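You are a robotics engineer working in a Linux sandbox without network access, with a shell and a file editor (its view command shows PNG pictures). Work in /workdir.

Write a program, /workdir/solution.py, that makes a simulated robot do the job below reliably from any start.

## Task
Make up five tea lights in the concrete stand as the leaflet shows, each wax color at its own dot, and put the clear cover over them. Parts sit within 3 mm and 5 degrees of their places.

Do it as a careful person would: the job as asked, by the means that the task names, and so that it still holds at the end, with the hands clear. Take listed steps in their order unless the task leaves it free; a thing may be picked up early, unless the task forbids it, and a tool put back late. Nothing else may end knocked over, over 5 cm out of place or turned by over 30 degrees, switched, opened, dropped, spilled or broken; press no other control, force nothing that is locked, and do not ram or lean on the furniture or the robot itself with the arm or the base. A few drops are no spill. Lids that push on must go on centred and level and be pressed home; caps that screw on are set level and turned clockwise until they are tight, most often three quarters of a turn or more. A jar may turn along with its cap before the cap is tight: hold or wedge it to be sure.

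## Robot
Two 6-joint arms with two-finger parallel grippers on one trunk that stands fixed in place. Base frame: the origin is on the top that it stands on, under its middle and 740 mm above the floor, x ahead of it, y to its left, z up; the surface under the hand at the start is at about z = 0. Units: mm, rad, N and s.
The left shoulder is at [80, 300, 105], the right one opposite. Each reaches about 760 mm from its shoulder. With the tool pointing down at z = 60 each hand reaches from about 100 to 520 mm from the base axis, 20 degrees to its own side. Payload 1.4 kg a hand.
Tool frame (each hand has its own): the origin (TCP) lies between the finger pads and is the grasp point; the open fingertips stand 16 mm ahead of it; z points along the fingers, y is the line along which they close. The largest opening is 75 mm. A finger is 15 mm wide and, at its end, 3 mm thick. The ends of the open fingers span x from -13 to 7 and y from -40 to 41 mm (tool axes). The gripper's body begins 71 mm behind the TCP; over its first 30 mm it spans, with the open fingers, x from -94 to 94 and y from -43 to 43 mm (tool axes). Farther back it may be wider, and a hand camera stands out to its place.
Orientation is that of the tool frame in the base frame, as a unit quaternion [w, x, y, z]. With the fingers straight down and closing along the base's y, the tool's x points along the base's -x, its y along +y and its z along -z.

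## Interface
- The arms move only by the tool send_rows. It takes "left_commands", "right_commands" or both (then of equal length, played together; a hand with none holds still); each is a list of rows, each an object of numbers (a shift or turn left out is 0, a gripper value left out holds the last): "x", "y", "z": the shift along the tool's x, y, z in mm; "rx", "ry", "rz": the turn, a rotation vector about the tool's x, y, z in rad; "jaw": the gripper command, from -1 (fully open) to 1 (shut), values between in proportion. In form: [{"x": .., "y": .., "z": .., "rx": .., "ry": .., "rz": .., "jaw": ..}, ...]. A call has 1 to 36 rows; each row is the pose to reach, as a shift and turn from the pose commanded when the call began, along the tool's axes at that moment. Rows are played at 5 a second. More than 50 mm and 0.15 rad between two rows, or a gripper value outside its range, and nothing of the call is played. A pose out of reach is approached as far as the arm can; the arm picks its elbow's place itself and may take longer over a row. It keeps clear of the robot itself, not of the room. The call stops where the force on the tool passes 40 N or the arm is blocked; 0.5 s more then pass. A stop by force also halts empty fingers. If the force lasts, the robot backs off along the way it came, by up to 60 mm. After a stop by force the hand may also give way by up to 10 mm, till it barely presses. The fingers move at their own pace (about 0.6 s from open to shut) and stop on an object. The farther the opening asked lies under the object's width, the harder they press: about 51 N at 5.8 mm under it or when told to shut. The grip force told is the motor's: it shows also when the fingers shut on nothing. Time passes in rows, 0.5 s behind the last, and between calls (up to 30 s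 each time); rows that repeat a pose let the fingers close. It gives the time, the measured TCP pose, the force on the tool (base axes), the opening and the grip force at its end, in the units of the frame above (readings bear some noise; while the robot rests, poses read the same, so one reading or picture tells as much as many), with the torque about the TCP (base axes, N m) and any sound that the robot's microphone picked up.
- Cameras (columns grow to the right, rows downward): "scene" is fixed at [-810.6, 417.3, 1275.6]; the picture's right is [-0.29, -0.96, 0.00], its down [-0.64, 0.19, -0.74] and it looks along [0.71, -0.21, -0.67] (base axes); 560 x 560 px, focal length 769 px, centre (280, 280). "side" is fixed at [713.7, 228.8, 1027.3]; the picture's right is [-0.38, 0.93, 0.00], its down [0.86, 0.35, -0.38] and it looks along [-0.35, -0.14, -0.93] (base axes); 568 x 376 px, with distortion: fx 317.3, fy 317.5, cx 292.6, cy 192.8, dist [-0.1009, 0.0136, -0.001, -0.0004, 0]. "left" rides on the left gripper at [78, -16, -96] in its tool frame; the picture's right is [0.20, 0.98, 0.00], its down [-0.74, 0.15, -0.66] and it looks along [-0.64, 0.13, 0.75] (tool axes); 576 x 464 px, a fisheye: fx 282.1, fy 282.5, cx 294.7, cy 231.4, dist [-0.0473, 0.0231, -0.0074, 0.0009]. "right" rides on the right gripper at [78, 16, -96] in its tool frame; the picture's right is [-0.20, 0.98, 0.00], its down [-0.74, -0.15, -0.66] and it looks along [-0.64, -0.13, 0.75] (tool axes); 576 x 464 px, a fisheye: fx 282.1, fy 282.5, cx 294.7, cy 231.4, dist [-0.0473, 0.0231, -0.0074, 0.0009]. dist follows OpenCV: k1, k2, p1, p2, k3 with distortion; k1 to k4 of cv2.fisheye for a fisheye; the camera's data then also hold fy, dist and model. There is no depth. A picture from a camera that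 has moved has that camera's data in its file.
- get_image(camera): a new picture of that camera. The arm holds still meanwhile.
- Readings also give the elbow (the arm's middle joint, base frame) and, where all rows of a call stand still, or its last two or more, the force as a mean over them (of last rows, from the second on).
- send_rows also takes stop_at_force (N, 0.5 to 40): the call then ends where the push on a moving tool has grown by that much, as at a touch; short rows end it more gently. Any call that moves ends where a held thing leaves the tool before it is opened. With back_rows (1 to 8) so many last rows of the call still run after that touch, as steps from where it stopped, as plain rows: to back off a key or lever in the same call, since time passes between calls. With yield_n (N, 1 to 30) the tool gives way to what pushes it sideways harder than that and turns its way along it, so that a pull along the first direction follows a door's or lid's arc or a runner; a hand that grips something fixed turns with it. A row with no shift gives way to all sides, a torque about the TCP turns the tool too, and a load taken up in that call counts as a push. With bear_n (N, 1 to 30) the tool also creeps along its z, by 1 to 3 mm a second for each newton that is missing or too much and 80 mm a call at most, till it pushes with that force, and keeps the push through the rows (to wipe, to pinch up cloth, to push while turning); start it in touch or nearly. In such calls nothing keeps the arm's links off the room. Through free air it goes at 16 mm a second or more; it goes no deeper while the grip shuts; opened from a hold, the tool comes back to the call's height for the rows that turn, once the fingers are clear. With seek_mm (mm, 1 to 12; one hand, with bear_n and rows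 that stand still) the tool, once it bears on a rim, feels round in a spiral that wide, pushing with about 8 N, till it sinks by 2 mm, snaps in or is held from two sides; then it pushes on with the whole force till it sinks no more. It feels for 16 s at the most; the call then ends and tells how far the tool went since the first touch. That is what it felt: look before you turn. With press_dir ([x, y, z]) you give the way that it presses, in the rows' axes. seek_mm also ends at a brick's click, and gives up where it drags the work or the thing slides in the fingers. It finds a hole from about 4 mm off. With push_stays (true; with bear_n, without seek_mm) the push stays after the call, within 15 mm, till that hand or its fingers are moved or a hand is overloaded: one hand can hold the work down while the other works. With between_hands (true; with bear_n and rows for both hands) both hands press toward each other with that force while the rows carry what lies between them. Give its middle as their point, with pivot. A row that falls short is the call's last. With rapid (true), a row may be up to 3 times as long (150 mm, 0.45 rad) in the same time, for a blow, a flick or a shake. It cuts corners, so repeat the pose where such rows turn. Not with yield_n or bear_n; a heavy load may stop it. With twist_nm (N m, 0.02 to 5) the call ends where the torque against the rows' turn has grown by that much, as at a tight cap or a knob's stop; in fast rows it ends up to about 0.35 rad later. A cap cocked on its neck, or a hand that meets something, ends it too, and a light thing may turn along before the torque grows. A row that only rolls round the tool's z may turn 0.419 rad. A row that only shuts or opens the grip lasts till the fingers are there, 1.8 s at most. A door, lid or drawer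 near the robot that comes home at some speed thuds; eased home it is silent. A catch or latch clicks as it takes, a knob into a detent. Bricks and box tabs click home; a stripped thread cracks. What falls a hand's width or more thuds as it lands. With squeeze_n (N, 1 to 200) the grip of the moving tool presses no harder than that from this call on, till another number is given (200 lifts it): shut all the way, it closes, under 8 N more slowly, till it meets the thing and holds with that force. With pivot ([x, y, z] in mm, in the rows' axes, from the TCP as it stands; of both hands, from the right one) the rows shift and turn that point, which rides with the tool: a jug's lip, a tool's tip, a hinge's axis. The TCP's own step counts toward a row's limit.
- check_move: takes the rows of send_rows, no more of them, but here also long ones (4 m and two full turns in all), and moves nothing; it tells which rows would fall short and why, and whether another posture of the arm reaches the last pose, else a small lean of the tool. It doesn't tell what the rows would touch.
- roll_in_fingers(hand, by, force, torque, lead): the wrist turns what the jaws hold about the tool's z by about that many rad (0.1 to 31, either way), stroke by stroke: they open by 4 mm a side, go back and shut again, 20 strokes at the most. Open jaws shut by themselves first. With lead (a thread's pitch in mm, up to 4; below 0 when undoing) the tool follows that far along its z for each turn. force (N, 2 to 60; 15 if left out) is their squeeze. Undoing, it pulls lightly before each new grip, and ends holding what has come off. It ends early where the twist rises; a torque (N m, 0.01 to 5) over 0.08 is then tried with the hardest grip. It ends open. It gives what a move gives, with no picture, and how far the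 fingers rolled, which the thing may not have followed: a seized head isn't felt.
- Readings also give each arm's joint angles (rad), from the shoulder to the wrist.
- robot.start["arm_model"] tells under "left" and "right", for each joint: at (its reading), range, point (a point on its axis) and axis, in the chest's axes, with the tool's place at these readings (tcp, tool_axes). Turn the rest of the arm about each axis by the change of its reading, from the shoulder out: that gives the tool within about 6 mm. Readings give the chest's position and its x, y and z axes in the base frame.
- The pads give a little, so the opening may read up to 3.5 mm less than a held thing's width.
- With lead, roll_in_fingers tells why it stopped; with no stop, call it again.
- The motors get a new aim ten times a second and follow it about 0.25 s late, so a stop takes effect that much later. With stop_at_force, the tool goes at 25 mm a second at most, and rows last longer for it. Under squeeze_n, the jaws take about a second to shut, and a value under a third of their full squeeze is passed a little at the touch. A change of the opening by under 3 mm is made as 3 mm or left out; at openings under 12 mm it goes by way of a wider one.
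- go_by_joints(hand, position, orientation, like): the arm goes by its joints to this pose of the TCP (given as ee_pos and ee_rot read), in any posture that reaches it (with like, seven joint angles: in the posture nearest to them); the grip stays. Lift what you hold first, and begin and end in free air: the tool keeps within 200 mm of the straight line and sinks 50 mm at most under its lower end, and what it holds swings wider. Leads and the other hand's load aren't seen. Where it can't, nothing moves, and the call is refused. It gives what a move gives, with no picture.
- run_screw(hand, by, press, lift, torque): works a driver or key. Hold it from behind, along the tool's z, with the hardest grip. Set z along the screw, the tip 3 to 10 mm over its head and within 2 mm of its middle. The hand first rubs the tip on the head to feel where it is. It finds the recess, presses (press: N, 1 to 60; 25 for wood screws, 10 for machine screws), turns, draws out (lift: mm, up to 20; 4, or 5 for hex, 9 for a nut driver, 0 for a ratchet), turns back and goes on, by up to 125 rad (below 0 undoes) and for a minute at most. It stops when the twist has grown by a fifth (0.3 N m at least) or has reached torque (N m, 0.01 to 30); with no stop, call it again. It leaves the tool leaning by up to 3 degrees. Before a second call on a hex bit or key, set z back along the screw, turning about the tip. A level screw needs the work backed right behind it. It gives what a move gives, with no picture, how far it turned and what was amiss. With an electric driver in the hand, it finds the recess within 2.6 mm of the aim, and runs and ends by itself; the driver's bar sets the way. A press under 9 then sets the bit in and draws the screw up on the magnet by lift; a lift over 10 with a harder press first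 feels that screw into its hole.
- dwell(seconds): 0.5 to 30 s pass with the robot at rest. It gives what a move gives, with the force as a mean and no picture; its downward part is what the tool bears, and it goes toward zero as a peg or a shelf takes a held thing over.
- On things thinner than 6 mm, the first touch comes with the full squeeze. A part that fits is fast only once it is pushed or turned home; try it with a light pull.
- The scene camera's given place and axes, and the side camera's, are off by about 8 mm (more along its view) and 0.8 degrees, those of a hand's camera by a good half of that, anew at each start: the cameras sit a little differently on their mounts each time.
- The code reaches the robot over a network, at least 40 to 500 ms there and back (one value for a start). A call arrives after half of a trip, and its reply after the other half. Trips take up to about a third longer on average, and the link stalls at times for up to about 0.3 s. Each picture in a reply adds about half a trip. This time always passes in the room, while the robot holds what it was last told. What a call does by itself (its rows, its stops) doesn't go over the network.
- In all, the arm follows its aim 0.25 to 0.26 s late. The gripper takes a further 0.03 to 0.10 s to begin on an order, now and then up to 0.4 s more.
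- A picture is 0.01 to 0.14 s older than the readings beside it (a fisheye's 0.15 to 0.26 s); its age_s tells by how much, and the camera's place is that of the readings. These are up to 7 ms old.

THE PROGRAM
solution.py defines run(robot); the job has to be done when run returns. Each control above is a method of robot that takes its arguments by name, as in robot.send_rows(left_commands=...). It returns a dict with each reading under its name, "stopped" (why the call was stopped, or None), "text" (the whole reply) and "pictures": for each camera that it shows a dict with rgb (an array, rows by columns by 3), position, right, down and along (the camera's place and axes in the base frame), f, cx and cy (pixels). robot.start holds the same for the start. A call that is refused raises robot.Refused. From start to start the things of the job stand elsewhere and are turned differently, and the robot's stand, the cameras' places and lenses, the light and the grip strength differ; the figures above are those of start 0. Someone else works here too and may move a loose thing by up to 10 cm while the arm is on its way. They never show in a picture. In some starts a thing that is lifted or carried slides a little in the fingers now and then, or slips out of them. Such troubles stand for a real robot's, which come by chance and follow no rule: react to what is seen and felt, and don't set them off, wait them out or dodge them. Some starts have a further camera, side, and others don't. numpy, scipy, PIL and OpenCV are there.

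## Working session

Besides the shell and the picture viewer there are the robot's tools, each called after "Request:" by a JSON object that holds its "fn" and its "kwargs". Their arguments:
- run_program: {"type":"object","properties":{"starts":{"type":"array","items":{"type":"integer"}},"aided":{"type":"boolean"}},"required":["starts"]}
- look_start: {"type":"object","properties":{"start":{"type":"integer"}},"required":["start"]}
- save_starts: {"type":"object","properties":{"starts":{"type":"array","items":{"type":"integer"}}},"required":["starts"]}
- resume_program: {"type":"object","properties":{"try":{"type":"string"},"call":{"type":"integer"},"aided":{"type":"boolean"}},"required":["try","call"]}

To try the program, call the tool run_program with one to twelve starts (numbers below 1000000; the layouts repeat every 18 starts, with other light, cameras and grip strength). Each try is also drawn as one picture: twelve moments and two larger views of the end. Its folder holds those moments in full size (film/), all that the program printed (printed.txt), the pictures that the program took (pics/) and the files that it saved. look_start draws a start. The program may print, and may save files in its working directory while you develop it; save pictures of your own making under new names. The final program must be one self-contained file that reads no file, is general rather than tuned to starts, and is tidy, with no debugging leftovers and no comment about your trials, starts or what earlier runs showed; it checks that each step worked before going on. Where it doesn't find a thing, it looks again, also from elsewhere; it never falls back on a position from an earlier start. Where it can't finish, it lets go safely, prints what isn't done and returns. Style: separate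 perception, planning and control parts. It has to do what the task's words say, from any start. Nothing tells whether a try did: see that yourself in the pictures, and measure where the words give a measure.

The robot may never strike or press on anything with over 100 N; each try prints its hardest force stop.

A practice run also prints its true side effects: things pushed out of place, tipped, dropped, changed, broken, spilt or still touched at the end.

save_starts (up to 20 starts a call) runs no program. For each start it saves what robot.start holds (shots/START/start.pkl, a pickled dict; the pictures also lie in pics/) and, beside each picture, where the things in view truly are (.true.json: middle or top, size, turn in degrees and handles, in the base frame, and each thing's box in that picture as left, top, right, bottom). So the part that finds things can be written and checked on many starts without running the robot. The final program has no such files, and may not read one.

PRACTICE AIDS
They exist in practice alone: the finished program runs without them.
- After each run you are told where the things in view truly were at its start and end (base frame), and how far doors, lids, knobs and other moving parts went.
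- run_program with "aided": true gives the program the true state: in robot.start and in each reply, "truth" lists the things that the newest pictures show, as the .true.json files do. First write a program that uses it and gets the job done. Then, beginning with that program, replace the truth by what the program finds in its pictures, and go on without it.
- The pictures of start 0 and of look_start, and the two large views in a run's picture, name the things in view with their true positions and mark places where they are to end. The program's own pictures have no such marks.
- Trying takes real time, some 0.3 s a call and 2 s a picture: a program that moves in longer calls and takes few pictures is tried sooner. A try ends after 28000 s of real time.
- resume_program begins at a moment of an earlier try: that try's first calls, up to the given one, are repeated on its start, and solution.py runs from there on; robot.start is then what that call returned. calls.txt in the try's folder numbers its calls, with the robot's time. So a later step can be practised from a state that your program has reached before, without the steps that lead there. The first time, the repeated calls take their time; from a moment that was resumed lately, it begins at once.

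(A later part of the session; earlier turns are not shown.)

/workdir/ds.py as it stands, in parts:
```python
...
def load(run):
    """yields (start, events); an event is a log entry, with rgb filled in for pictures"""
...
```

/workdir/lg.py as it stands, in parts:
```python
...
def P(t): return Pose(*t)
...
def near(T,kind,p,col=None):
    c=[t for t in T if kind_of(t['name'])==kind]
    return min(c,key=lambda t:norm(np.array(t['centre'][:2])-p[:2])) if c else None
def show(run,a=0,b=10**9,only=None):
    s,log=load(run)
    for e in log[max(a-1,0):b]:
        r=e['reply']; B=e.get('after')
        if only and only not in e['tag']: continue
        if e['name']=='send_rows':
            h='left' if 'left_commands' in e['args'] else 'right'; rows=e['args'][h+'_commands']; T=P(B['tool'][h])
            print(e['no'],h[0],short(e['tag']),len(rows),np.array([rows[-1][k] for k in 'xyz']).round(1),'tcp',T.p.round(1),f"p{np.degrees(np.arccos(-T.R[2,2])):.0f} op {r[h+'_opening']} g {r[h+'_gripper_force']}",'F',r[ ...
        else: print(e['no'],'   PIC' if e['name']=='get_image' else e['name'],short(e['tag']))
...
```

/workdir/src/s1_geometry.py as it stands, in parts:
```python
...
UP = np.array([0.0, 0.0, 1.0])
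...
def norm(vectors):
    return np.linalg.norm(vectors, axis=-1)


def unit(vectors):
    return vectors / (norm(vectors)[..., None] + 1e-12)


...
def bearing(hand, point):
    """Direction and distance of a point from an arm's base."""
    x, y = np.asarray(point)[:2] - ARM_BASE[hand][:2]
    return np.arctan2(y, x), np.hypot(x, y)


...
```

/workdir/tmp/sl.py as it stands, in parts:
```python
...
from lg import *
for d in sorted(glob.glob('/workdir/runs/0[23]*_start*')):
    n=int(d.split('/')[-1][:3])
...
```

Request:
{"fn": "run_program", "kwargs": {"starts": [176,186,182,183,185,189,190,192,193,194,195,196], "aided": true}}

```text
start 176: the program ran to its end; ended at 984 s after 504 calls; force stops 0; side effects: none; picture: runs/035_start176/film.png
truly, at the start (base frame, mm): concrete tea light stand middle [370.0, 199.0, 9.0], turned -135.0 degrees; tea light cup middle [319.0, 299.0, 11.0], turned 84.0 degrees; tea light cup middle [571.0, 388.0, 11.0], turned 176.0 degrees; tea light cup middle [608.0, 589.0, 11.0], turned 25.0 degrees; tea light cup middle [467.0, 423.0, 11.0], turned 75.0 degrees; tea light cup middle [636.0, 332.0, 11.0], turned -39.0 degrees; tea light wick middle [152.0, 39.0, 16.0], turned -23.0 degrees; tea light wick middle [703.0, 349.0, 16.0], turned 180.0 degrees; tea light wick middle [615.0, 167.0, 16.0], turned -135.0 degrees; tea light wick middle [181.0, 118.0, 16.0], turned -109.0 degrees; tea light wick middle [227.0, 174.0, 16.0], turned 162.0 degrees; pink wax blank middle [221.0, 5.0, 10.0], turned -180.0 degrees; yellow wax blank middle [425.0, -12.0, 10.0], turned 152.0 degrees; green wax blank middle [269.0, 60.0, 10.0], turned -73.0 degrees; blue wax blank middle [310.0, -141.0, 10.0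], turned 28.0 degrees; purple wax blank middle [533.0, 99.0, 10.0], turned 119.0 degrees
truly, at the end (base frame, mm): concrete tea light stand middle [368.0, 199.0, 9.0], turned -135.0 degrees; tea light cup middle [300.0, 131.0, 21.0], turned 35.0 degrees; tea light cup middle [368.0, 199.0, 21.0], turned 12.0 degrees; tea light cup middle [436.0, 267.0, 21.0], turned -85.0 degrees; tea light cup middle [334.0, 165.0, 21.0], turned -9.0 degrees; tea light cup middle [402.0, 233.0, 21.0], turned -77.0 degrees; tea light wick middle [334.0, 165.0, 28.0], turned -98.0 degrees; tea light wick middle [300.0, 131.0, 28.0], turned 126.0 degrees; pink wax blank middle [435.0, 267.0, 23.0], turned -36.0 degrees; yellow wax blank middle [402.0, 232.0, 23.0], turned -75.0 degrees; green wax blank middle [367.0, 200.0, 23.0], turned -109.0 degrees; blue wax blank middle [334.0, 165.0, 23.0], turned -116.0 degrees; purple wax blank middle [300.0, 132.0, 23.0], turned 155.0 degrees; clear dust cover middle [368.0, 198.0, 29.0], turned -135.0 degrees
#115 The cup doesn't seem to sit well in its place.
#180 Setback: the cup isn't seen where it was.
#476 top 4.1 3.5
#478 top 4.1 0.0
#503 felt 50.2
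#504 [504 calls 1199s cpu 73s 596MB vm]

start 186: the program ran to its end; ended at 1065 s after 506 calls; force stops 0; side effects: none; picture: runs/035_start186/film.png
truly, at the start (base frame, mm): concrete tea light stand middle [410.0, -30.0, 9.0], turned 173.0 degrees; tea light cup middle [741.0, -58.0, 11.0], turned -179.0 degrees; tea light cup middle [633.0, 130.0, 11.0], turned 65.0 degrees; tea light cup middle [690.0, -187.0, 11.0], turned -142.0 degrees; tea light cup middle [476.0, 129.0, 11.0], turned -100.0 degrees; tea light cup middle [554.0, 120.0, 11.0], turned 160.0 degrees; tea light wick middle [380.0, 154.0, 16.0], turned -35.0 degrees; tea light wick middle [524.0, -113.0, 16.0], turned -154.0 degrees; tea light wick middle [261.0, -177.0, 16.0], turned -126.0 degrees; tea light wick middle [167.0, -46.0, 16.0], turned 47.0 degrees; tea light wick middle [271.0, -132.0, 16.0], turned 95.0 degrees; pink wax blank middle [239.0, -7.0, 10.0], turned -64.0 degrees; yellow wax blank middle [200.0, -147.0, 10.0], turned 173.0 degrees; green wax blank middle [112.0, -68.0, 10.0], turned -132.0 degrees; blue wax blank middle [299.0, 111.0, 10.0], turned -158.0 degrees; purple wax blank middle [372.0, 75.0, 10.0], turned -33.0 degrees
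truly, at the end (base frame, mm): concrete tea light stand middle [410.0, -30.0, 9.0], turned 173.0 degrees; tea light cup middle [362.0, -25.0, 21.0], turned 33.0 degrees; tea light cup middle [314.0, -18.0, 21.0], turned 121.0 degrees; tea light cup middle [410.0, -30.0, 21.0], turned 77.0 degrees; tea light cup middle [457.0, -36.0, 21.0], turned -133.0 degrees; tea light cup middle [505.0, -42.0, 21.0], turned 123.0 degrees; tea light wick middle [409.0, -29.0, 28.0], turned 61.0 degrees; tea light wick middle [506.0, -42.0, 28.0], turned -141.0 degrees; tea light wick middle [362.0, -24.0, 28.0], turned -43.0 degrees; tea light wick middle [314.0, -18.0, 28.0], turned 75.0 degrees; tea light wick middle [457.0, -37.0, 28.0], turned -25.0 degrees; pink wax blank middle [506.0, -42.0, 23.0], turned -76.0 degrees; yellow wax blank middle [457.0, -36.0, 23.0], turned 44.0 degrees; green wax blank middle [410.0, -29.0, 23.0], turned -60.0 degrees; blue wax blank middle [362.0, -25.0, 23.0], turned 94.0 degrees; purple wax blank middle [315.0, -18.0, 23.0], turned -129.0 degrees
#74 Setback: the cup has slid in the fingers.
#136 Setback: the cup isn't seen where it was.
#482 top 4.3 1.0
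#505 felt 51.1
#506 [506 calls 1254s cpu 78s 704MB vm]

start 182: the program ran to its end; ended at 973 s after 454 calls; force stops 0; side effects: none; picture: runs/035_start182/film.png
truly, at the start (base frame, mm): concrete tea light stand middle [389.0, 176.0, 9.0], turned -136.0 degrees; tea light cup middle [640.0, 392.0, 11.0], turned -82.0 degrees; tea light cup middle [339.0, 343.0, 11.0], turned 24.0 degrees; tea light cup middle [686.0, 288.0, 11.0], turned -132.0 degrees; tea light cup middle [416.0, 311.0, 11.0], turned -20.0 degrees; tea light cup middle [440.0, 501.0, 11.0], turned -42.0 degrees; tea light wick middle [336.0, 274.0, 16.0], turned 134.0 degrees; tea light wick middle [605.0, 196.0, 16.0], turned 3.0 degrees; tea light wick middle [281.0, 172.0, 16.0], turned 179.0 degrees; tea light wick middle [252.0, 298.0, 16.0], turned 3.0 degrees; tea light wick middle [184.0, 9.0, 16.0], turned -173.0 degrees; pink wax blank middle [217.0, 245.0, 10.0], turned 141.0 degrees; yellow wax blank middle [198.0, 86.0, 10.0], turned -162.0 degrees; green wax blank middle [295.0, -76.0, 10.0], turned 136.0 degrees; blue wax blank middle [250.0, -31.0, 10.0], turned 153.0 degrees; purple wax blank middle [168.0, -116.0, 10.0], turned 40.0 degrees
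truly, at the end (base frame, mm): concrete tea light stand middle [389.0, 176.0, 9.0], turned -136.0 degrees; tea light cup middle [457.0, 243.0, 21.0], turned -139.0 degrees; tea light cup middle [354.0, 142.0, 21.0], turned -24.0 degrees; tea light cup middle [389.0, 176.0, 21.0], turned -141.0 degrees; tea light cup middle [320.0, 109.0, 21.0], turned -82.0 degrees; tea light cup middle [423.0, 210.0, 21.0], turned -133.0 degrees; tea light wick middle [354.0, 142.0, 28.0], turned 97.0 degrees; tea light wick middle [320.0, 109.0, 28.0], turned 155.0 degrees; pink wax blank middle [457.0, 243.0, 23.0], turned -111.0 degrees; yellow wax blank middle [423.0, 209.0, 23.0], turned 174.0 degrees; green wax blank middle [389.0, 175.0, 23.0], turned 28.0 degrees; blue wax blank middle [354.0, 143.0, 23.0], turned 117.0 degrees; purple wax blank middle [320.0, 109.0, 23.0], turned 124.0 degrees; clear dust cover middle [389.0, 175.0, 29.0], turned -136.0 degrees; leaflet middle [539.0, -67.0, 133.0], turned -139.0 degrees
#146 Setback: the cup has slid in the fingers.
#155 Setback: the left hand met something on its way down.
#327 Setback: the wax has slid in the fingers.
#426 top 4.3 3.5
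#428 top 3.7 0.0
#453 felt 50.8
#454 [454 calls 1151s cpu 61s 588MB vm]

start 183: the program ran to its end; ended at 850 s after 417 calls; force stops 0; side effects: none; picture: runs/035_start183/film.png
truly, at the start (base frame, mm): concrete tea light stand middle [303.0, 215.0, 9.0], turned -87.0 degrees; tea light cup middle [176.0, 373.0, 11.0], turned 171.0 degrees; tea light cup middle [249.0, 660.0, 11.0], turned 48.0 degrees; tea light cup middle [432.0, 590.0, 11.0], turned 119.0 degrees; tea light cup middle [200.0, 79.0, 11.0], turned 174.0 degrees; tea light cup middle [322.0, 436.0, 11.0], turned -116.0 degrees; tea light wick middle [145.0, 92.0, 16.0], turned -35.0 degrees; tea light wick middle [403.0, 164.0, 16.0], turned 4.0 degrees; tea light wick middle [367.0, 30.0, 16.0], turned 141.0 degrees; tea light wick middle [214.0, 32.0, 16.0], turned 56.0 degrees; tea light wick middle [178.0, 305.0, 16.0], turned 143.0 degrees; pink wax blank middle [514.0, -8.0, 10.0], turned -80.0 degrees; yellow wax blank middle [462.0, -215.0, 10.0], turned -107.0 degrees; green wax blank middle [271.0, 39.0, 10.0], turned -77.0 degrees; blue wax blank middle [162.0, -23.0, 10.0], turned -72.0 degrees; purple wax blank middle [522.0, 214.0, 10.0], turned -91.0 degrees
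truly, at the end (base frame, mm): concrete tea light stand middle [302.0, 215.0, 9.0], turned -87.0 degrees; tea light cup middle [305.0, 168.0, 21.0], turned 77.0 degrees; tea light cup middle [297.0, 311.0, 21.0], turned -59.0 degrees; tea light cup middle [300.0, 264.0, 21.0], turned -29.0 degrees; tea light cup middle [308.0, 120.0, 21.0], turned -177.0 degrees; tea light cup middle [302.0, 216.0, 21.0], turned -154.0 degrees; tea light wick middle [300.0, 263.0, 28.0], turned 15.0 degrees; tea light wick middle [296.0, 311.0, 28.0], turned 129.0 degrees; pink wax blank middle [297.0, 311.0, 23.0], turned -8.0 degrees; yellow wax blank middle [300.0, 264.0, 23.0], turned -36.0 degrees; green wax blank middle [301.0, 216.0, 23.0], turned -65.0 degrees; blue wax blank middle [304.0, 167.0, 23.0], turned -48.0 degrees; purple wax blank middle [308.0, 119.0, 23.0], turned -6.0 degrees; clear dust cover middle [303.0, 215.0, 29.0], turned 93.0 degrees
#111 Setback: the cup isn't seen where it was.
#393 top 3.9 0.5
#416 felt 50.6
#417 [417 calls 1004s cpu 61s 322MB vm]

start 185: the program ran to its end; ended at 835 s after 440 calls; force stops 0; side effects: none; picture: runs/035_start185/film.png
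truly, at the start (base frame, mm): concrete tea light stand middle [316.0, 163.0, 9.0], turned 48.0 degrees; tea light cup middle [640.0, 247.0, 11.0], turned 89.0 degrees; tea light cup middle [350.0, 343.0, 11.0], turned -108.0 degrees; tea light cup middle [401.0, 389.0, 11.0], turned 49.0 degrees; tea light cup middle [491.0, 445.0, 11.0], turned 166.0 degrees; tea light cup middle [552.0, 297.0, 11.0], turned 179.0 degrees; tea light wick middle [458.0, 100.0, 16.0], turned 99.0 degrees; tea light wick middle [295.0, 252.0, 16.0], turned -40.0 degrees; tea light wick middle [38.0, 137.0, 16.0], turned -12.0 degrees; tea light wick middle [111.0, -17.0, 16.0], turned 39.0 degrees; tea light wick middle [167.0, 3.0, 16.0], turned 154.0 degrees; pink wax blank middle [228.0, 256.0, 10.0], turned 148.0 degrees; yellow wax blank middle [126.0, 126.0, 10.0], turned 127.0 degrees; green wax blank middle [243.0, -91.0, 10.0], turned -142.0 degrees; blue wax blank middle [209.0, -33.0, 10.0], turned -95.0 degrees; purple wax blank middle [151.0, 50.0, 10.0], turned -53.0 degrees
truly, at the end (base frame, mm): concrete tea light stand middle [316.0, 162.0, 9.0], turned 48.0 degrees; tea light cup middle [381.0, 233.0, 21.0], turned 79.0 degrees; tea light cup middle [252.0, 91.0, 21.0], turned -173.0 degrees; tea light cup middle [284.0, 127.0, 21.0], turned -18.0 degrees; tea light cup middle [348.0, 198.0, 21.0], turned 63.0 degrees; tea light cup middle [316.0, 162.0, 21.0], turned 41.0 degrees; tea light wick middle [283.0, 127.0, 28.0], turned -20.0 degrees; tea light wick middle [252.0, 92.0, 28.0], turned -102.0 degrees; pink wax blank middle [252.0, 91.0, 23.0], turned 64.0 degrees; yellow wax blank middle [283.0, 127.0, 23.0], turned 114.0 degrees; green wax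 blank middle [316.0, 162.0, 23.0], turned 85.0 degrees; blue wax blank middle [348.0, 198.0, 23.0], turned -67.0 degrees; purple wax blank middle [381.0, 233.0, 23.0], turned 114.0 degrees; clear dust cover middle [316.0, 162.0, 29.0], turned -132.0 degrees; leaflet middle [517.0, -21.0, 133.0], turned -135.0 degrees
#60 Setback: the cup has slid in the fingers.
#97 Setback: the cup has slid in the fingers.
#156 Setback: the cup isn't seen where it was.
#410 top 3.7 3.5
#412 top 3.7 0.5
#439 felt 50.2
#440 [440 calls 1075s cpu 62s 251MB vm]

start 189: the program ran to its end; ended at 946 s after 456 calls; force stops 0; side effects: none; picture: runs/035_start189/film.png
truly, at the start (base frame, mm): concrete tea light stand middle [425.0, 179.0, 9.0], turned -137.0 degrees; tea light cup middle [305.0, 317.0, 11.0], turned -132.0 degrees; tea light cup middle [667.0, 403.0, 11.0], turned 108.0 degrees; tea light cup middle [383.0, 404.0, 11.0], turned 58.0 degrees; tea light cup middle [403.0, 312.0, 11.0], turned 140.0 degrees; tea light cup middle [578.0, 311.0, 11.0], turned 83.0 degrees; tea light wick middle [533.0, 518.0, 16.0], turned -163.0 degrees; tea light wick middle [260.0, 166.0, 16.0], turned 72.0 degrees; tea light wick middle [209.0, 173.0, 16.0], turned 31.0 degrees; tea light wick middle [232.0, 214.0, 16.0], turned 2.0 degrees; tea light wick middle [327.0, -21.0, 16.0], turned -122.0 degrees; pink wax blank middle [232.0, -18.0, 10.0], turned -88.0 degrees; yellow wax blank middle [80.0, -83.0, 10.0], turned 172.0 degrees; green wax blank middle [275.0, -101.0, 10.0], turned -84.0 degrees; blue wax blank middle [323.0, -226.0, 10.0], turned -175.0 degrees; purple wax blank middle [349.0, 245.0, 10.0], turned 55.0 degrees
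truly, at the end (base frame, mm): concrete tea light stand middle [425.0, 179.0, 9.0], turned -137.0 degrees; tea light cup middle [390.0, 146.0, 21.0], turned 178.0 degrees; tea light cup middle [495.0, 246.0, 21.0], turned 137.0 degrees; tea light cup middle [460.0, 212.0, 21.0], turned -27.0 degrees; tea light cup middle [355.0, 114.0, 21.0], turned 75.0 degrees; tea light cup middle [425.0, 179.0, 21.0], turned -37.0 degrees; tea light wick middle [355.0, 114.0, 28.0], turned 22.0 degrees; tea light wick middle [389.0, 146.0, 28.0], turned -20.0 degrees; pink wax blank middle [495.0, 246.0, 23.0], turned 56.0 degrees; yellow wax blank middle [459.0, 213.0, 23.0], turned 4.0 degrees; green wax blank middle [425.0, 179.0, 23.0], turned 169.0 degrees; blue wax blank middle [390.0, 145.0, 23.0], turned -115.0 degrees; purple wax blank middle [355.0, 113.0, 23.0], turned -29.0 degrees; clear dust cover middle [424.0, 179.0, 29.0], turned -137.0 degrees; leaflet middle [596.0, -31.0, 133.0], turned -134.0 degrees
#144 Setback: the cup isn't seen where it was.
#430 top 3.3 3.0
#432 top 3.3 0.0
#455 felt 50.9
#456 [456 calls 1119s cpu 63s 456MB vm]

start 190: the program ran to its end; ended at 1019 s after 498 calls; force stops 0; side effects: none; picture: runs/035_start190/film.png
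truly, at the start (base frame, mm): concrete tea light stand middle [378.0, 222.0, 9.0], turned -136.0 degrees; tea light cup middle [397.0, 403.0, 11.0], turned -55.0 degrees; tea light cup middle [526.0, 332.0, 11.0], turned 18.0 degrees; tea light cup middle [603.0, 484.0, 11.0], turned 29.0 degrees; tea light cup middle [397.0, 517.0, 11.0], turned -90.0 degrees; tea light cup middle [659.0, 397.0, 11.0], turned -102.0 degrees; tea light wick middle [654.0, 199.0, 16.0], turned 175.0 degrees; tea light wick middle [492.0, 377.0, 16.0], turned 124.0 degrees; tea light wick middle [144.0, -58.0, 16.0], turned 40.0 degrees; tea light wick middle [201.0, -67.0, 16.0], turned 55.0 degrees; tea light wick middle [145.0, 203.0, 16.0], turned 18.0 degrees; pink wax blank middle [217.0, 21.0, 10.0], turned 154.0 degrees; yellow wax blank middle [145.0, 5.0, 10.0], turned -46.0 degrees; green wax blank middle [325.0, -25.0, 10.0], turned -65.0 degrees; blue wax blank middle [319.0, 337.0, 10.0], turned -95.0 degrees; purple wax blank middle [89.0, 85.0, 10.0], turned -112.0 degrees
truly, at the end (base frame, mm): concrete tea light stand middle [378.0, 221.0, 9.0], turned -136.0 degrees; tea light cup middle [308.0, 154.0, 21.0], turned -117.0 degrees; tea light cup middle [342.0, 188.0, 21.0], turned -107.0 degrees; tea light cup middle [447.0, 287.0, 21.0], turned -2.0 degrees; tea light cup middle [378.0, 221.0, 21.0], turned -137.0 degrees; tea light cup middle [412.0, 254.0, 21.0], turned -119.0 degrees; tea light wick middle [308.0, 155.0, 28.0], turned 122.0 degrees; tea light wick middle [343.0, 188.0, 28.0], turned 6.0 degrees; pink wax blank middle [447.0, 287.0, 23.0], turned -62.0 degrees; yellow wax blank middle [412.0, 254.0, 23.0], turned 98.0 degrees; green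 wax blank middle [378.0, 221.0, 23.0], turned -65.0 degrees; blue wax blank middle [342.0, 188.0, 23.0], turned -179.0 degrees; purple wax blank middle [308.0, 155.0, 23.0], turned -124.0 degrees; clear dust cover middle [377.0, 220.0, 29.0], turned 44.0 degrees; leaflet middle [533.0, -79.0, 133.0], turned -131.0 degrees
#60 Setback: the cup has slid in the fingers.
#92 Setback: the cup has slid in the fingers.
#129 Setback: the cup has slid in the fingers.
#198 Setback: the cup has slid in the fingers.
#470 top 4.2 3.5
#472 top 3.9 0.5
#497 felt 50.3
#498 [498 calls 1194s cpu 68s 322MB vm]

start 192: the program ran to its end; ended at 872 s after 438 calls; force stops 0; side effects: none; picture: runs/035_start192/film.png
truly, at the start (base frame, mm): concrete tea light stand middle [347.0, 231.0, 9.0], turned -123.0 degrees; tea light cup middle [397.0, 137.0, 11.0], turned -40.0 degrees; tea light cup middle [496.0, 520.0, 11.0], turned -84.0 degrees; tea light cup middle [236.0, 308.0, 11.0], turned -10.0 degrees; tea light cup middle [273.0, 376.0, 11.0], turned 175.0 degrees; tea light cup middle [385.0, 501.0, 11.0], turned 85.0 degrees; tea light wick middle [616.0, 317.0, 16.0], turned 106.0 degrees; tea light wick middle [521.0, 311.0, 16.0], turned -12.0 degrees; tea light wick middle [186.0, 128.0, 16.0], turned 104.0 degrees; tea light wick middle [327.0, 88.0, 16.0], turned -91.0 degrees; tea light wick middle [89.0, 175.0, 16.0], turned 155.0 degrees; pink wax blank middle [229.0, 91.0, 10.0], turned 100.0 degrees; yellow wax blank middle [301.0, -41.0, 10.0], turned 15.0 degrees; green wax blank middle [184.0, 221.0, 10.0], turned -121.0 degrees; blue wax blank middle [136.0, 258.0, 10.0], turned -131.0 degrees; purple wax blank middle [195.0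, -41.0, 10.0], turned -30.0 degrees
truly, at the end (base frame, mm): concrete tea light stand middle [347.0, 231.0, 9.0], turned -123.0 degrees; tea light cup middle [294.0, 151.0, 21.0], turned -53.0 degrees; tea light cup middle [401.0, 311.0, 21.0], turned 124.0 degrees; tea light cup middle [321.0, 191.0, 21.0], turned -58.0 degrees; tea light cup middle [347.0, 231.0, 21.0], turned 146.0 degrees; tea light cup middle [374.0, 271.0, 21.0], turned 34.0 degrees; tea light wick middle [320.0, 192.0, 28.0], turned -143.0 degrees; tea light wick middle [294.0, 151.0, 28.0], turned -116.0 degrees; pink wax blank middle [401.0, 312.0, 23.0], turned -116.0 degrees; yellow wax blank middle [374.0, 271.0, 23.0], turned 123.0 degrees; green wax blank middle [346.0, 231.0, 23.0], turned 143.0 degrees; blue wax blank middle [320.0, 191.0, 23.0], turned 144.0 degrees; purple wax blank middle [295.0, 151.0, 23.0], turned -54.0 degrees; clear dust cover middle [348.0, 230.0, 29.0], turned 57.0 degrees; leaflet middle [561.0, -29.0, 133.0], turned -136.0 degrees
#146 Setback: the cup has slid in the fingers.
#341 Setback: the left arm was stopped on its way (it fell short).
#412 top 3.8 4.5
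#414 top 4.0 0.5
#437 felt 49.9
#438 [438 calls 1095s cpu 61s 704MB vm]

start 193: the program ran to its end; ended at 988 s after 448 calls; force stops 0; side effects: none; picture: runs/035_start193/film.png
truly, at the start (base frame, mm): concrete tea light stand middle [344.0, 200.0, 9.0], turned -90.0 degrees; tea light cup middle [228.0, 282.0, 11.0], turned -145.0 degrees; tea light cup middle [275.0, 212.0, 11.0], turned 97.0 degrees; tea light cup middle [410.0, 652.0, 11.0], turned -153.0 degrees; tea light cup middle [154.0, 464.0, 11.0], turned -88.0 degrees; tea light cup middle [340.0, 461.0, 11.0], turned 39.0 degrees; tea light wick middle [414.0, 326.0, 16.0], turned 157.0 degrees; tea light wick middle [398.0, 487.0, 16.0], turned -6.0 degrees; tea light wick middle [271.0, 91.0, 16.0], turned -4.0 degrees; tea light wick middle [187.0, 154.0, 16.0], turned -81.0 degrees; tea light wick middle [452.0, 190.0, 16.0], turned -150.0 degrees; pink wax blank middle [479.0, -152.0, 10.0], turned -48.0 degrees; yellow wax blank middle [221.0, 50.0, 10.0], turned -40.0 degrees; green wax blank middle [291.0, -257.0, 10.0], turned -120.0 degrees; blue wax blank middle [160.0, 288.0, 10.0], turned -64.0 degrees; purple wax blank middle [325.0, -130.0, 10.0], turned 113.0 degrees
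truly, at the end (base frame, mm): concrete tea light stand middle [344.0, 200.0, 9.0], turned -90.0 degrees; tea light cup middle [344.0, 152.0, 21.0], turned -173.0 degrees; tea light cup middle [344.0, 104.0, 21.0], turned 86.0 degrees; tea light cup middle [343.0, 296.0, 21.0], turned 50.0 degrees; tea light cup middle [344.0, 248.0, 21.0], turned -161.0 degrees; tea light cup middle [343.0, 200.0, 21.0], turned -15.0 degrees; tea light wick middle [343.0, 297.0, 28.0], turned -31.0 degrees; tea light wick middle [343.0, 248.0, 28.0], turned -45.0 degrees; pink wax blank middle [343.0, 296.0, 23.0], turned 11.0 degrees; yellow wax blank middle [344.0, 248.0, 23.0], turned -16.0 degrees; green wax blank middle [344.0, 200.0, 23.0], turned -48.0 degrees; blue wax blank middle [344.0, 152.0, 23.0], turned -124.0 degrees; purple wax blank middle [344.0, 104.0, 23.0], turned 26.0 degrees; clear dust cover middle [344.0, 199.0, 29.0], turned 90.0 degrees
#300 Setback: the wax isn't seen where it was.
#422 top 4.3 0.5
#447 felt 50.1
#448 [448 calls 1177s cpu 65s 443MB vm]

start 194: the program ran to its end; ended at 1100 s after 499 calls; force stops 0; side effects: none; picture: runs/035_start194/film.png
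truly, at the start (base frame, mm): concrete tea light stand middle [370.0, 199.0, 9.0], turned -135.0 degrees; tea light cup middle [319.0, 299.0, 11.0], turned 84.0 degrees; tea light cup middle [571.0, 388.0, 11.0], turned 176.0 degrees; tea light cup middle [608.0, 589.0, 11.0], turned 25.0 degrees; tea light cup middle [467.0, 423.0, 11.0], turned 75.0 degrees; tea light cup middle [636.0, 332.0, 11.0], turned -39.0 degrees; tea light wick middle [152.0, 39.0, 16.0], turned -23.0 degrees; tea light wick middle [703.0, 349.0, 16.0], turned 180.0 degrees; tea light wick middle [615.0, 167.0, 16.0], turned -135.0 degrees; tea light wick middle [181.0, 118.0, 16.0], turned -109.0 degrees; tea light wick middle [227.0, 174.0, 16.0], turned 162.0 degrees; pink wax blank middle [221.0, 5.0, 10.0], turned -180.0 degrees; yellow wax blank middle [425.0, -12.0, 10.0], turned 152.0 degrees; green wax blank middle [269.0, 60.0, 10.0], turned -73.0 degrees; blue wax blank middle [310.0, -141.0, 10.0], turned 28.0 degrees; purple wax blank middle [533.0, 99.0, 10.0], turned 119.0 degrees
truly, at the end (base frame, mm): concrete tea light stand middle [370.0, 199.0, 9.0], turned -135.0 degrees; tea light cup middle [301.0, 131.0, 21.0], turned 35.0 degrees; tea light cup middle [369.0, 199.0, 21.0], turned 43.0 degrees; tea light cup middle [438.0, 267.0, 21.0], turned -13.0 degrees; tea light cup middle [335.0, 165.0, 21.0], turned -9.0 degrees; tea light cup middle [404.0, 233.0, 21.0], turned -58.0 degrees; tea light wick middle [369.0, 199.0, 28.0], turned -147.0 degrees; tea light wick middle [334.0, 165.0, 28.0], turned -87.0 degrees; tea light wick middle [302.0, 132.0, 28.0], turned 124.0 degrees; pink wax blank middle [438.0, 267.0, 23.0], turned -36.0 degrees; yellow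 wax blank middle [404.0, 233.0, 23.0], turned 20.0 degrees; green wax blank middle [369.0, 200.0, 23.0], turned -109.0 degrees; blue wax blank middle [335.0, 165.0, 23.0], turned -92.0 degrees; purple wax blank middle [301.0, 132.0, 23.0], turned 167.0 degrees; clear dust cover middle [370.0, 198.0, 29.0], turned -135.0 degrees
#102 swinging
#475 top 4.2 1.0
#498 felt 49.9
#499 [499 calls 1283s cpu 71s 707MB vm]

start 195: the program ran to its end; ended at 3164 s after 1189 calls; force stops 0; side effects: none; picture: runs/035_start195/film.png
truly, at the start (base frame, mm): concrete tea light stand middle [388.0, 209.0, 9.0], turned -137.0 degrees; tea light cup middle [658.0, 351.0, 11.0], turned -97.0 degrees; tea light cup middle [333.0, 389.0, 11.0], turned -151.0 degrees; tea light cup middle [421.0, 363.0, 11.0], turned -97.0 degrees; tea light cup middle [664.0, 530.0, 11.0], turned 65.0 degrees; tea light cup middle [567.0, 324.0, 11.0], turned -7.0 degrees; tea light wick middle [316.0, 500.0, 16.0], turned 80.0 degrees; tea light wick middle [220.0, 136.0, 16.0], turned 160.0 degrees; tea light wick middle [503.0, 338.0, 16.0], turned -52.0 degrees; tea light wick middle [176.0, -56.0, 16.0], turned -42.0 degrees; tea light wick middle [336.0, -12.0, 16.0], turned 56.0 degrees; pink wax blank middle [240.0, -26.0, 10.0], turned 9.0 degrees; yellow wax blank middle [241.0, 239.0, 10.0], turned 114.0 degrees; green wax blank middle [290.0, 53.0, 10.0], turned -110.0 degrees; blue wax blank middle [294.0, 324.0, 10.0], turned -96.0 degrees; purple wax blank middle [136.0, 156.0, 10.0], turned -10.0 degrees
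truly, at the end (base frame, mm): concrete tea light stand middle [388.0, 209.0, 9.0], turned -137.0 degrees; tea light cup middle [424.0, 241.0, 21.0], turned -114.0 degrees; tea light cup middle [352.0, 176.0, 21.0], turned 156.0 degrees; tea light cup middle [317.0, 143.0, 21.0], turned -158.0 degrees; tea light cup middle [651.0, 541.0, 20.0], turned 151.0 degrees; tea light cup middle [388.0, 209.0, 21.0], turned -135.0 degrees; tea light wick middle [316.0, 500.0, 16.0], turned 80.0 degrees; tea light wick middle [220.0, 136.0, 16.0], turned 160.0 degrees; tea light wick middle [503.0, 338.0, 16.0], turned -52.0 degrees; tea light wick middle [176.0, -56.0, 16.0], turned -42.0 degrees; tea light wick middle [336.0, -12.0, 16.0], turned 56.0 degrees; pink wax blank middle [240.0, -26.0, 10.0], turned 9.0 degrees; yellow wax blank middle [241.0, 239.0, 10.0], turned 114.0 degrees; green wax blank middle [290.0, 53.0, 10.0], turned -110.0 degrees; blue wax blank middle [294.0, 324.0, 10.0], turned -96.0 degrees; purple wax blank middle [136.0, 156.0, 10.0], turned -10.0 degrees
#104 Setback: the cup has slid in the fingers.
#152 Setback: the cup has slid in the fingers.
#175 Setback: the fingers didn't close on the cup.
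#284 Setback: the next cup or its place isn't found.
#385 Setback: the next cup or its place isn't found.
#485 Setback: the next cup or its place isn't found.
#585 Setback: the next cup or its place isn't found.
#685 Setback: the next cup or its place isn't found.
#785 Setback: the next cup or its place isn't found.
#885 Setback: the next cup or its place isn't found.
#985 Setback: the next cup or its place isn't found.
#1085 Setback: the next cup or its place isn't found.
#1186 Setback: the next cup or its place isn't found.
#1189 Not done: 1 x cup isn't in place.
#1189 Not done: 5 x wick isn't in place.
#1189 Not done: 5 x wax isn't in place.
#1189 Not done: 1 x cover isn't in place.
#1189 [1189 calls 2509s cpu 186s 601MB vm]

start 196: the program ran to its end; ended at 867 s after 420 calls; force stops 0; side effects: none; picture: runs/035_start196/film.png
truly, at the start (base frame, mm): concrete tea light stand middle [349.0, -17.0, 9.0], turned -94.0 degrees; tea light cup middle [321.0, 322.0, 11.0], turned -106.0 degrees; tea light cup middle [297.0, 159.0, 11.0], turned 172.0 degrees; tea light cup middle [391.0, 314.0, 11.0], turned -146.0 degrees; tea light cup middle [87.0, 108.0, 11.0], turned -19.0 degrees; tea light cup middle [154.0, 43.0, 11.0], turned 89.0 degrees; tea light wick middle [448.0, -126.0, 16.0], turned -113.0 degrees; tea light wick middle [192.0, 330.0, 16.0], turned -115.0 degrees; tea light wick middle [276.0, 73.0, 16.0], turned 60.0 degrees; tea light wick middle [510.0, -107.0, 16.0], turned -141.0 degrees; tea light wick middle [167.0, -68.0, 16.0], turned 145.0 degrees; pink wax blank middle [363.0, -247.0, 10.0], turned -93.0 degrees; yellow wax blank middle [540.0, -257.0, 10.0], turned -31.0 degrees; green wax blank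 middle [118.0, -34.0, 10.0], turned -1.0 degrees; blue wax blank middle [435.0, -285.0, 10.0], turned 29.0 degrees; purple wax blank middle [288.0, -276.0, 10.0], turned -119.0 degrees
truly, at the end (base frame, mm): concrete tea light stand middle [349.0, -17.0, 9.0], turned -94.0 degrees; tea light cup middle [356.0, 79.0, 21.0], turned -135.0 degrees; tea light cup middle [342.0, -113.0, 21.0], turned -112.0 degrees; tea light cup middle [352.0, 31.0, 21.0], turned 178.0 degrees; tea light cup middle [349.0, -16.0, 21.0], turned 57.0 degrees; tea light cup middle [345.0, -65.0, 21.0], turned 65.0 degrees; tea light wick middle [356.0, 79.0, 28.0], turned -152.0 degrees; tea light wick middle [341.0, -112.0, 28.0], turned 71.0 degrees; tea light wick middle [352.0, 31.0, 28.0], turned -142.0 degrees; pink wax blank middle [356.0, 79.0, 23.0], turned 63.0 degrees; yellow wax blank middle [352.0, 32.0, 23.0], turned -140.0 degrees; green wax blank middle [348.0, -16.0, 23.0], turned -37.0 degrees; blue wax blank middle [345.0, -65.0, 23.0], turned 64.0 degrees; purple wax blank middle [341.0, -113.0, 23.0], turned -132.0 degrees; clear dust cover middle [349.0, -17.0, 29.0], turned -94.0 degrees
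#394 top 4.3 1.5
#419 felt 49.9
#420 [420 calls 1077s cpu 61s 704MB vm]
```

```bash
cd /workdir; python3 lg.py 35_195 158 182 | cut -c1-170; python3 lg.py 35_195 -p 168 170 172 179 181 183 2>&1 | tail -1
```

```text
158 l put_in/glide 13 [-0.7 -1.6 19.2] tcp [420.8 254.8  50.7] p1 op 3.3 g 5.0 F [0.2, -0.4, -0.2] 
159    PIC put_in/sight
160 l put_in/glide 13 [ 0.4 -0.5 10.7] tcp [419.9 255.1  39.3] p2 op 3.3 g 5.3 F [-2.4, 0.5, -1.0] 
161    PIC put_in/sight
162 l leave/release/grip 2 [0. 0. 0.] tcp [420.5 255.   40.1] p2 op 13.2 g 0.0 F [-1.7, 0.0, -0.1] 
163 l leave/withdraw 6 [ -0.3   1.9 -29.3] tcp [421.6 255.1  65.5] p2 op 13.2 g 0.0 F [0.2, 0.0, -1.0] 
164    PIC leave/sees_seated
165 l pick/pick_far/approach/go 29 [-154.2  292.1   12.9] tcp [631.8 512.1  70. ] p30 op 17.2 g 0.1 F [-3.0, -1.3, 0.2] 
166    PIC pick/pick_far/approach/sight
167 l pick/pick_far/approach/glide 13 [-0.5 -7.9 22.4] tcp [635.2 517.4  48.3] p30 op 17.2 g 0.0 F [11.4, 1.8, 0.9] 
168    PIC pick/pick_far/approach/sight
169 l pick/pick_far/approach/glide 13 [-0.2 -0.8  1.2] tcp [634.8 515.7  41.7] p30 op 17.2 g 0.0 F [2.3, 1.4, -0.1] 
170    PIC pick/pick_far/approach/sight
171 l pick/pick_far/approach/glide 13 [-1.4 -5.5 18.8] tcp [641.  517.3  25.8] p30 op 17.2 g 0.1 F [-3.5, -1.2, -0.1] 
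172    PIC pick/pick_far/approach/sight
173 l pick/pick_far 16 [-0.7 -8.1  5.5] tcp [640.6 517.9  19.7] p31 op 17.2 g 0.0 F [4.1, 1.0, 1.4] 
174 l pick/pick_far/grasp/close_on/grip 6 [0. 0. 0.] tcp [637.3 517.   16.9] p30 op 0.0 g 6.6 F [-0.2, 0.0, -0.7] 
175 l pick/pick_far/grasp/close_on/grip 2 [0. 0. 0.] tcp [639.4 517.3  20.9] p31 op 17.1 g 0.1 F [-1.9, -0.8, -0.1] 
176 l recover/grip 2 [0. 0. 0.] tcp [639.4 517.3  20.8] p31 op 17.1 g 0.0 F [-1.9, -0.1, 0.2] 
177 l recover/withdraw 7 [  2.3  18.4 -46.6] tcp [629.  514.3  59.5] p31 op 17.1 g 0.0 F [3.4, -0.1, -0.3] 
178 r recover/grip 2 [0. 0. 0.] tcp [ 244.2 -221.9  169.5] p7 op 75.0 g 0.1 F [0.1, 0.0, -0.8] 
179 l find/survey/go 23 [-28.9  10.3 -80.2] tcp [608.3 473.3 134. ] p32 op 74.9 g 0.2 F [2.6, 0.7, 1.1] 
180 l find/survey/go 20 [-10.8 -63.2 -32.9] tcp [568.1 410.  135.9] p28 op 74.9 g 0.1 F [3.8, 0.8, 1.1] 
181    PIC find/survey
182 l find/survey/go 17 [-55.1 121.2  44.7] tcp [609.3 541.9 124.8] p41 op 74.9 g 0.1 F [3.0, 0.3, 0.9] 
ValueError: not enough values to unpack (expected 1, got 0)
```

```bash
cd /workdir && python3 lg.py 35_195 -p 166 168 170 172 181 183 2>&1 | tail -1; cat > tmp/fr.py <<'E'
import sys,glob
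sys.path.insert(0,'/workdir')
from lg import *
for d in sorted(glob.glob('/workdir/runs/0[23]*_start*')):
    if int(d.split('/')[-1][:3])<21: continue
    try: s,log=load(d)
    except Exception: continue
    for i,e in enumerate(log):
        if e['tag'].endswith('pick_far/travel/move/play') and 'after' in log[i-1]:
            h='left' if 'left_commands' in e['args'] else 'right'
            B=log[i-1]['after']; T0=P(B['tool'][h]); T1=P(e['after']['tool'][h]); g=log[i+1]; T2=P(g['after']['tool'][h])
            cups=[x for k,c,x,hi,m in B['things'] if k=='cup']; c=min(cups,key=lambda x:norm(x[:2]-T0.p[:2]))
            tr=next((l['reply']['truth'] for l in log[i-1::-1] if l['reply'].get('truth')),[]); t=near(tr,'cup',np.r_[c[:2],0])
            u=unit(T0.R[:,2]*[1,1,0]); v=np.cross(UP,u); f=lambda p:np.array([(p-np.r_[c[:2],0])@u,(p-np.r_[c[:2],0])@v,p[2]]).round(1)
            print(d[-12:].replace('start',''),e['no'],f'p{np.degrees(np.arccos(-T0.R[2,2])):.0f} s{np.degrees(np.arcsin(abs(T0.R[2,1]))):.0f} r{bearing(h,T0.p)[1]:.0f}',f(T0.p),(f(T1.p)-f(T0.p)).round(1),(f(T2.p)-f(T1.p)).round(1),'op',g['reply'][h+'_opening'],'err',f(np.array(t['centre']))[:2] if t else None)
E
python3 tmp/fr.py
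```

```text
021_101 176 p60 s60 r722 [-31.5  -1.7  22.2] [-10.7   2.   -5.3] [-1.4  0.4 -3.2] op 2.3 err [6.4 4.1]
021_101 225 p46 s46 r699 [-27.5   2.3  23.3] [-4.9 -0.5 -3.8] [-1.9 -0.7 -2.7] op 3.5 err [-2.   7.1]
021_105 182 p30 s30 r622 [-22.2   0.3  24.3] [ 0.6  0.  -4.3] [-2.7  0.6  0.9] op 3.9 err [2.9 9.4]
/021_90 225 p60 s60 r724 [-32.   -1.8  22.7] [-9.7  2.3 -5.1] [-1.9  0.1 -4.3] op 3.1 err [ 2.2 -2.6]
/021_91 189 p46 s46 r696 [-27.9   1.8  23.8] [-4.8 -0.3 -4.5] [-3.1 -1.3 -3.9] op 4.1 err [-6.8 -1.4]
/021_94 147 p40 s40 r667 [-26.4  -2.2  23.3] [-1.1  0.6 -3.5] [-4.8  1.1 -2.8] op 4.0 err [ 3.3 -2.5]
/021_96 142 p30 s30 r617 [-22.1  -2.4  25.8] [-0.2  0.1 -6.6] [ 2.  -0.5  6. ] op 2.5 err [1.9 0.8]
/021_96 181 p50 s50 r692 [-28.6  -2.   23.6] [-7.   0.1 -5.2] [-2.8  0.5 -3.7] op 4.3 err [2.9 0.3]
/021_97 166 p42 s42 r674 [-26.5  -1.9  24.4] [-3.2  0.8 -4.6] [-2.9  0.6 -2.8] op 3.9 err [-3.4 -1.6]
023_108 146 p30 s30 r628 [-22.3   1.8  23.9] [-1.  -0.4 -4.7] [-1.2 -0.7 -1.3] op 5.3 err [  1.9 -11.1]
023_109 191 p46 s46 r695 [-27.8   1.2  25.7] [-5.2 -0.9 -6.3] [-3.  -0.6 -3. ] op 3.9 err [-5.8 -1.7]
023_112 152 p40 s40 r669 [-25.3  -2.1  26.2] [-3.5  0.6 -6.3] [0.6 0.3 1.1] op 2.4 err [ 1.9 -2.4]
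023_114 133 p30 s30 r617 [-22.6  -1.2  26. ] [-0.2 -0.2 -7. ] [-1.1 -0.1 -0.3] op 4.3 err [ 0.6 -1.7]
023_114 175 p50 s50 r693 [-28.4  -0.6  23.9] [-8.3  0.4 -5.8] [-2.3  0.  -3.3] op 4.0 err [ 0.9 -2.2]
023_115 133 p42 s42 r673 [-26.7  -2.3  25.7] [-3.5  0.6 -6.6] [-2.5  0.4 -1.8] op 3.4 err [-2.9 -1.7]
023_119 199 p46 s46 r698 [-27.9   1.4  24.6] [-4.4  0.  -5.6] [-1.  -0.3  0.8] op 3.3 err [1.  6.3]
027_126 116 p30 s30 r624 [-22.8   0.2  25.2] [ 1.3  0.6 -5.8] [-3.6 -0.9 -1.2] op 4.8 err [ 3.4 -7.7]
027_127 213 p46 s46 r698 [-26.9   0.9  25.4] [-6.8 -1.3 -6.6] [-1.6  0.  -1.4] op 3.1 err [-7.4 -7.2]
027_128 183 p36 s36 r652 [-24.7  -1.6  23.4] [-0.9  0.7 -3.6] [-0.7  0.4 -0.1] op 3.0 err [3.4 2.5]
027_130 136 p40 s40 r672 [-25.7  -0.9  22.8] [-1.4  0.4 -2.9] [-2.7  0.5  0.9] op 2.9 err [1.3 0.6]
027_132 168 p30 s30 r617 [-22.6  -1.8  25.6] [-0.7 -0.1 -6.2] [-0.4  0.1  1.3] op 4.0 err [ 0.8 -0.7]
027_132 211 p50 s50 r694 [-28.5  -2.   24.9] [-7.3  0.6 -6.4] [-2.   0.6 -2.7] op 4.0 err [ 0.9 -0.6]
027_133 142 p42 s42 r673 [-26.9  -2.1  25.4] [-3.   0.1 -7.1] [-1.   0.  -0.4] op 3.1 err [-2.8 -3.5]
027_134 186 p42 s42 r675 [-26.4  -1.9  22.3] [-4.1  0.6 -4. ] [-1.   1.4  1.2] op 2.7 err [-8.5  0.8]
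027_137 225 p46 s46 r698 [-27.6   1.5  22.7] [-6.1  0.  -4.7] [-1.5 -0.4 -0.7] op 2.9 err [-0.4  7.4]
031_144 172 p32 s32 r624 [-23.1   1.7  24.4] [ 0.  -0.1 -4.8] [-2.9 -0.1 -1.1] op 4.3 err [ 0.6 -7.8]
031_145 185 p46 s46 r697 [-26.7   1.9  25.6] [-6.3 -0.9 -6.6] [-3.6 -0.7 -3.6] op 4.4 err [-6.8 -0.1]
032_145 200 p46 s46 r700 [-26.8   2.2  25.9] [-5.9 -0.6 -6.8] [-2.7 -0.7 -3.5] op 4.1 err [-7.5 -6. ]
032_148 157 p40 s40 r669 [-26.4  -1.7  22.8] [-2.8  0.9 -3. ] [-1.4  0.6 -0.4] op 3.6 err [2.6 0.1]
032_150 163 p30 s30 r616 [-22.6  -2.7  25.6] [ 0.4 -0.2 -6.4] [-0.7  0.1  3.1] op 3.4 err [2.1 0.4]
032_150 201 p50 s50 r692 [-27.7  -1.7  24.2] [-6.4  0.  -5.8] [-2.8  0.1 -3.6] op 4.4 err [ 3.  -0.2]
032_151 146 p42 s42 r672 [-26.1  -1.3  23.9] [-4.2  0.6 -5. ] [-2.2  0.7 -2.8] op 3.5 err [-1.  -1.1]
032_152 198 p42 s42 r675 [-26.6  -1.7  25.6] [-2.7  1.3 -6.5] [-3.1  1.2 -1.7] op 3.6 err [-8.   0.7]
032_155 209 p44 s44 r700 [-26.8   1.6  24.8] [-5.4  0.6 -6.2] [-2.6 -0.4 -2.8] op 3.7 err [0.2 8.7]
032_162 154 p32 s32 r624 [-23.   -1.7  24.8] [-1.   0.2 -5. ] [-1.5  0.3  0.7] op 3.6 err [-0.1 -7.7]
033_163 220 p46 s46 r694 [-27.7   2.6  25.6] [-6.1 -1.  -7.2] [-2.1 -0.9 -1.5] op 3.1 err [-6.3  0.3]
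033_166 136 p40 s40 r668 [-25.2  -1.4  24.3] [-2.5  0.3 -4.7] [-4.3  0.4 -2.8] op 4.2 err [ 3.9 -1.3]
033_168 149 p30 s30 r616 [-22.4  -1.3  24.1] [-0.1  0.2 -5.1] [ 3.1 -0.4  9.9] op 1.6 err [2.1 0.6]
033_168 195 p50 s50 r692 [-28.6  -1.3  23.5] [-6.7  0.3 -5.5] [-2.3  0.3 -3.6] op 4.1 err [2.1 0.3]
033_169 162 p42 s42 r674 [-26.   -1.5  25.4] [-3.9  1.1 -5.7] [-2.4  0.2 -2.6] op 4.0 err [-3.3 -1.6]
033_170 152 p30 s30 r611 [-22.1  -1.3  25.8] [-0.1  0.1 -6.6] [-1.6 -0.3 -0.9] op 4.1 err [-7.  -3.1]
033_170 186 p42 s42 r673 [-26.5  -1.   25.5] [-2.9  0.8 -6.9] [-2.3  0.2 -2.3] op 4.3 err [-7.3 -1. ]
033_173 195 p46 s46 r699 [-27.9   2.   25.1] [-4.8  0.  -5.7] [-0.4 -0.4  3.8] op 1.6 err [1. 5.]
033_173 219 p52 s52 r718 [-30.    1.7  22.2] [-6.  -0.4 -3.6] [-3.4 -0.3 -3.9] op 4.3 err [-0.3  5.5]
034_180 200 p32 s32 r624 [-23.8  -1.8  23.8] [ 0.4  0.1 -4.8] [-1.9 -0.5  0.3] op 3.5 err [-0.7 -9.3]
034_181 232 p46 s46 r696 [-27.    2.4  25.3] [-5.6 -0.9 -5.7] [-4.3 -0.6 -3.4] op 3.8 err [-6.3 -0.9]
034_184 160 p40 s40 r669 [-25.9  -2.2  22.7] [-3.3  1.7 -3.2] [-2.4  0.5 -1.5] op 4.1 err [2.1 3.6]
034_186 150 p30 s30 r616 [-23.1  -0.8  24.1] [ 1.2  0.2 -4.9] [-2.6 -0.1  0.2] op 4.2 err [ 0.6 -2. ]
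034_186 196 p48 s48 r693 [-28.   -1.5  24.7] [-6.   1.  -6.6] [-3.8  0.9 -3.2] op 4.4 err [ 1.2 -1.9]
034_187 158 p42 s42 r674 [-26.4  -1.1  26.2] [-3.7  0.6 -7. ] [-2.6  0.1 -2.7] op 4.2 err [-3.6 -2.1]
034_188 163 p42 s42 r676 [-25.6  -1.7  26.1] [-3.9  1.3 -7.5] [-2.7  0.8 -2.2] op 4.0 err [-8.4  2.3]
034_191 211 p46 s46 r701 [-26.9   2.2  25.5] [-6.2  0.2 -6.9] [-1.7  0.1 -0.7] op 2.6 err [-0.2  9.1]
035_186 155 p30 s30 r616 [-22.1  -1.4  26.6] [ 0.4  0.4 -6.7] [-1.2 -0.5  0.2] op 4.0 err [3.8 3. ]
035_186 197 p50 s50 r691 [-28.8  -2.3  23.7] [-6.8  0.7 -4.9] [-2.7 -0.1 -3.5] op 4.4 err [4.  2.6]
035_195 173 p30 s30 r621 [-21.5   1.6  26.1] [-0.5  0.1 -6.4] [-3.4  0.3 -2.8] op 0.0 err [4.2 4.8]
```

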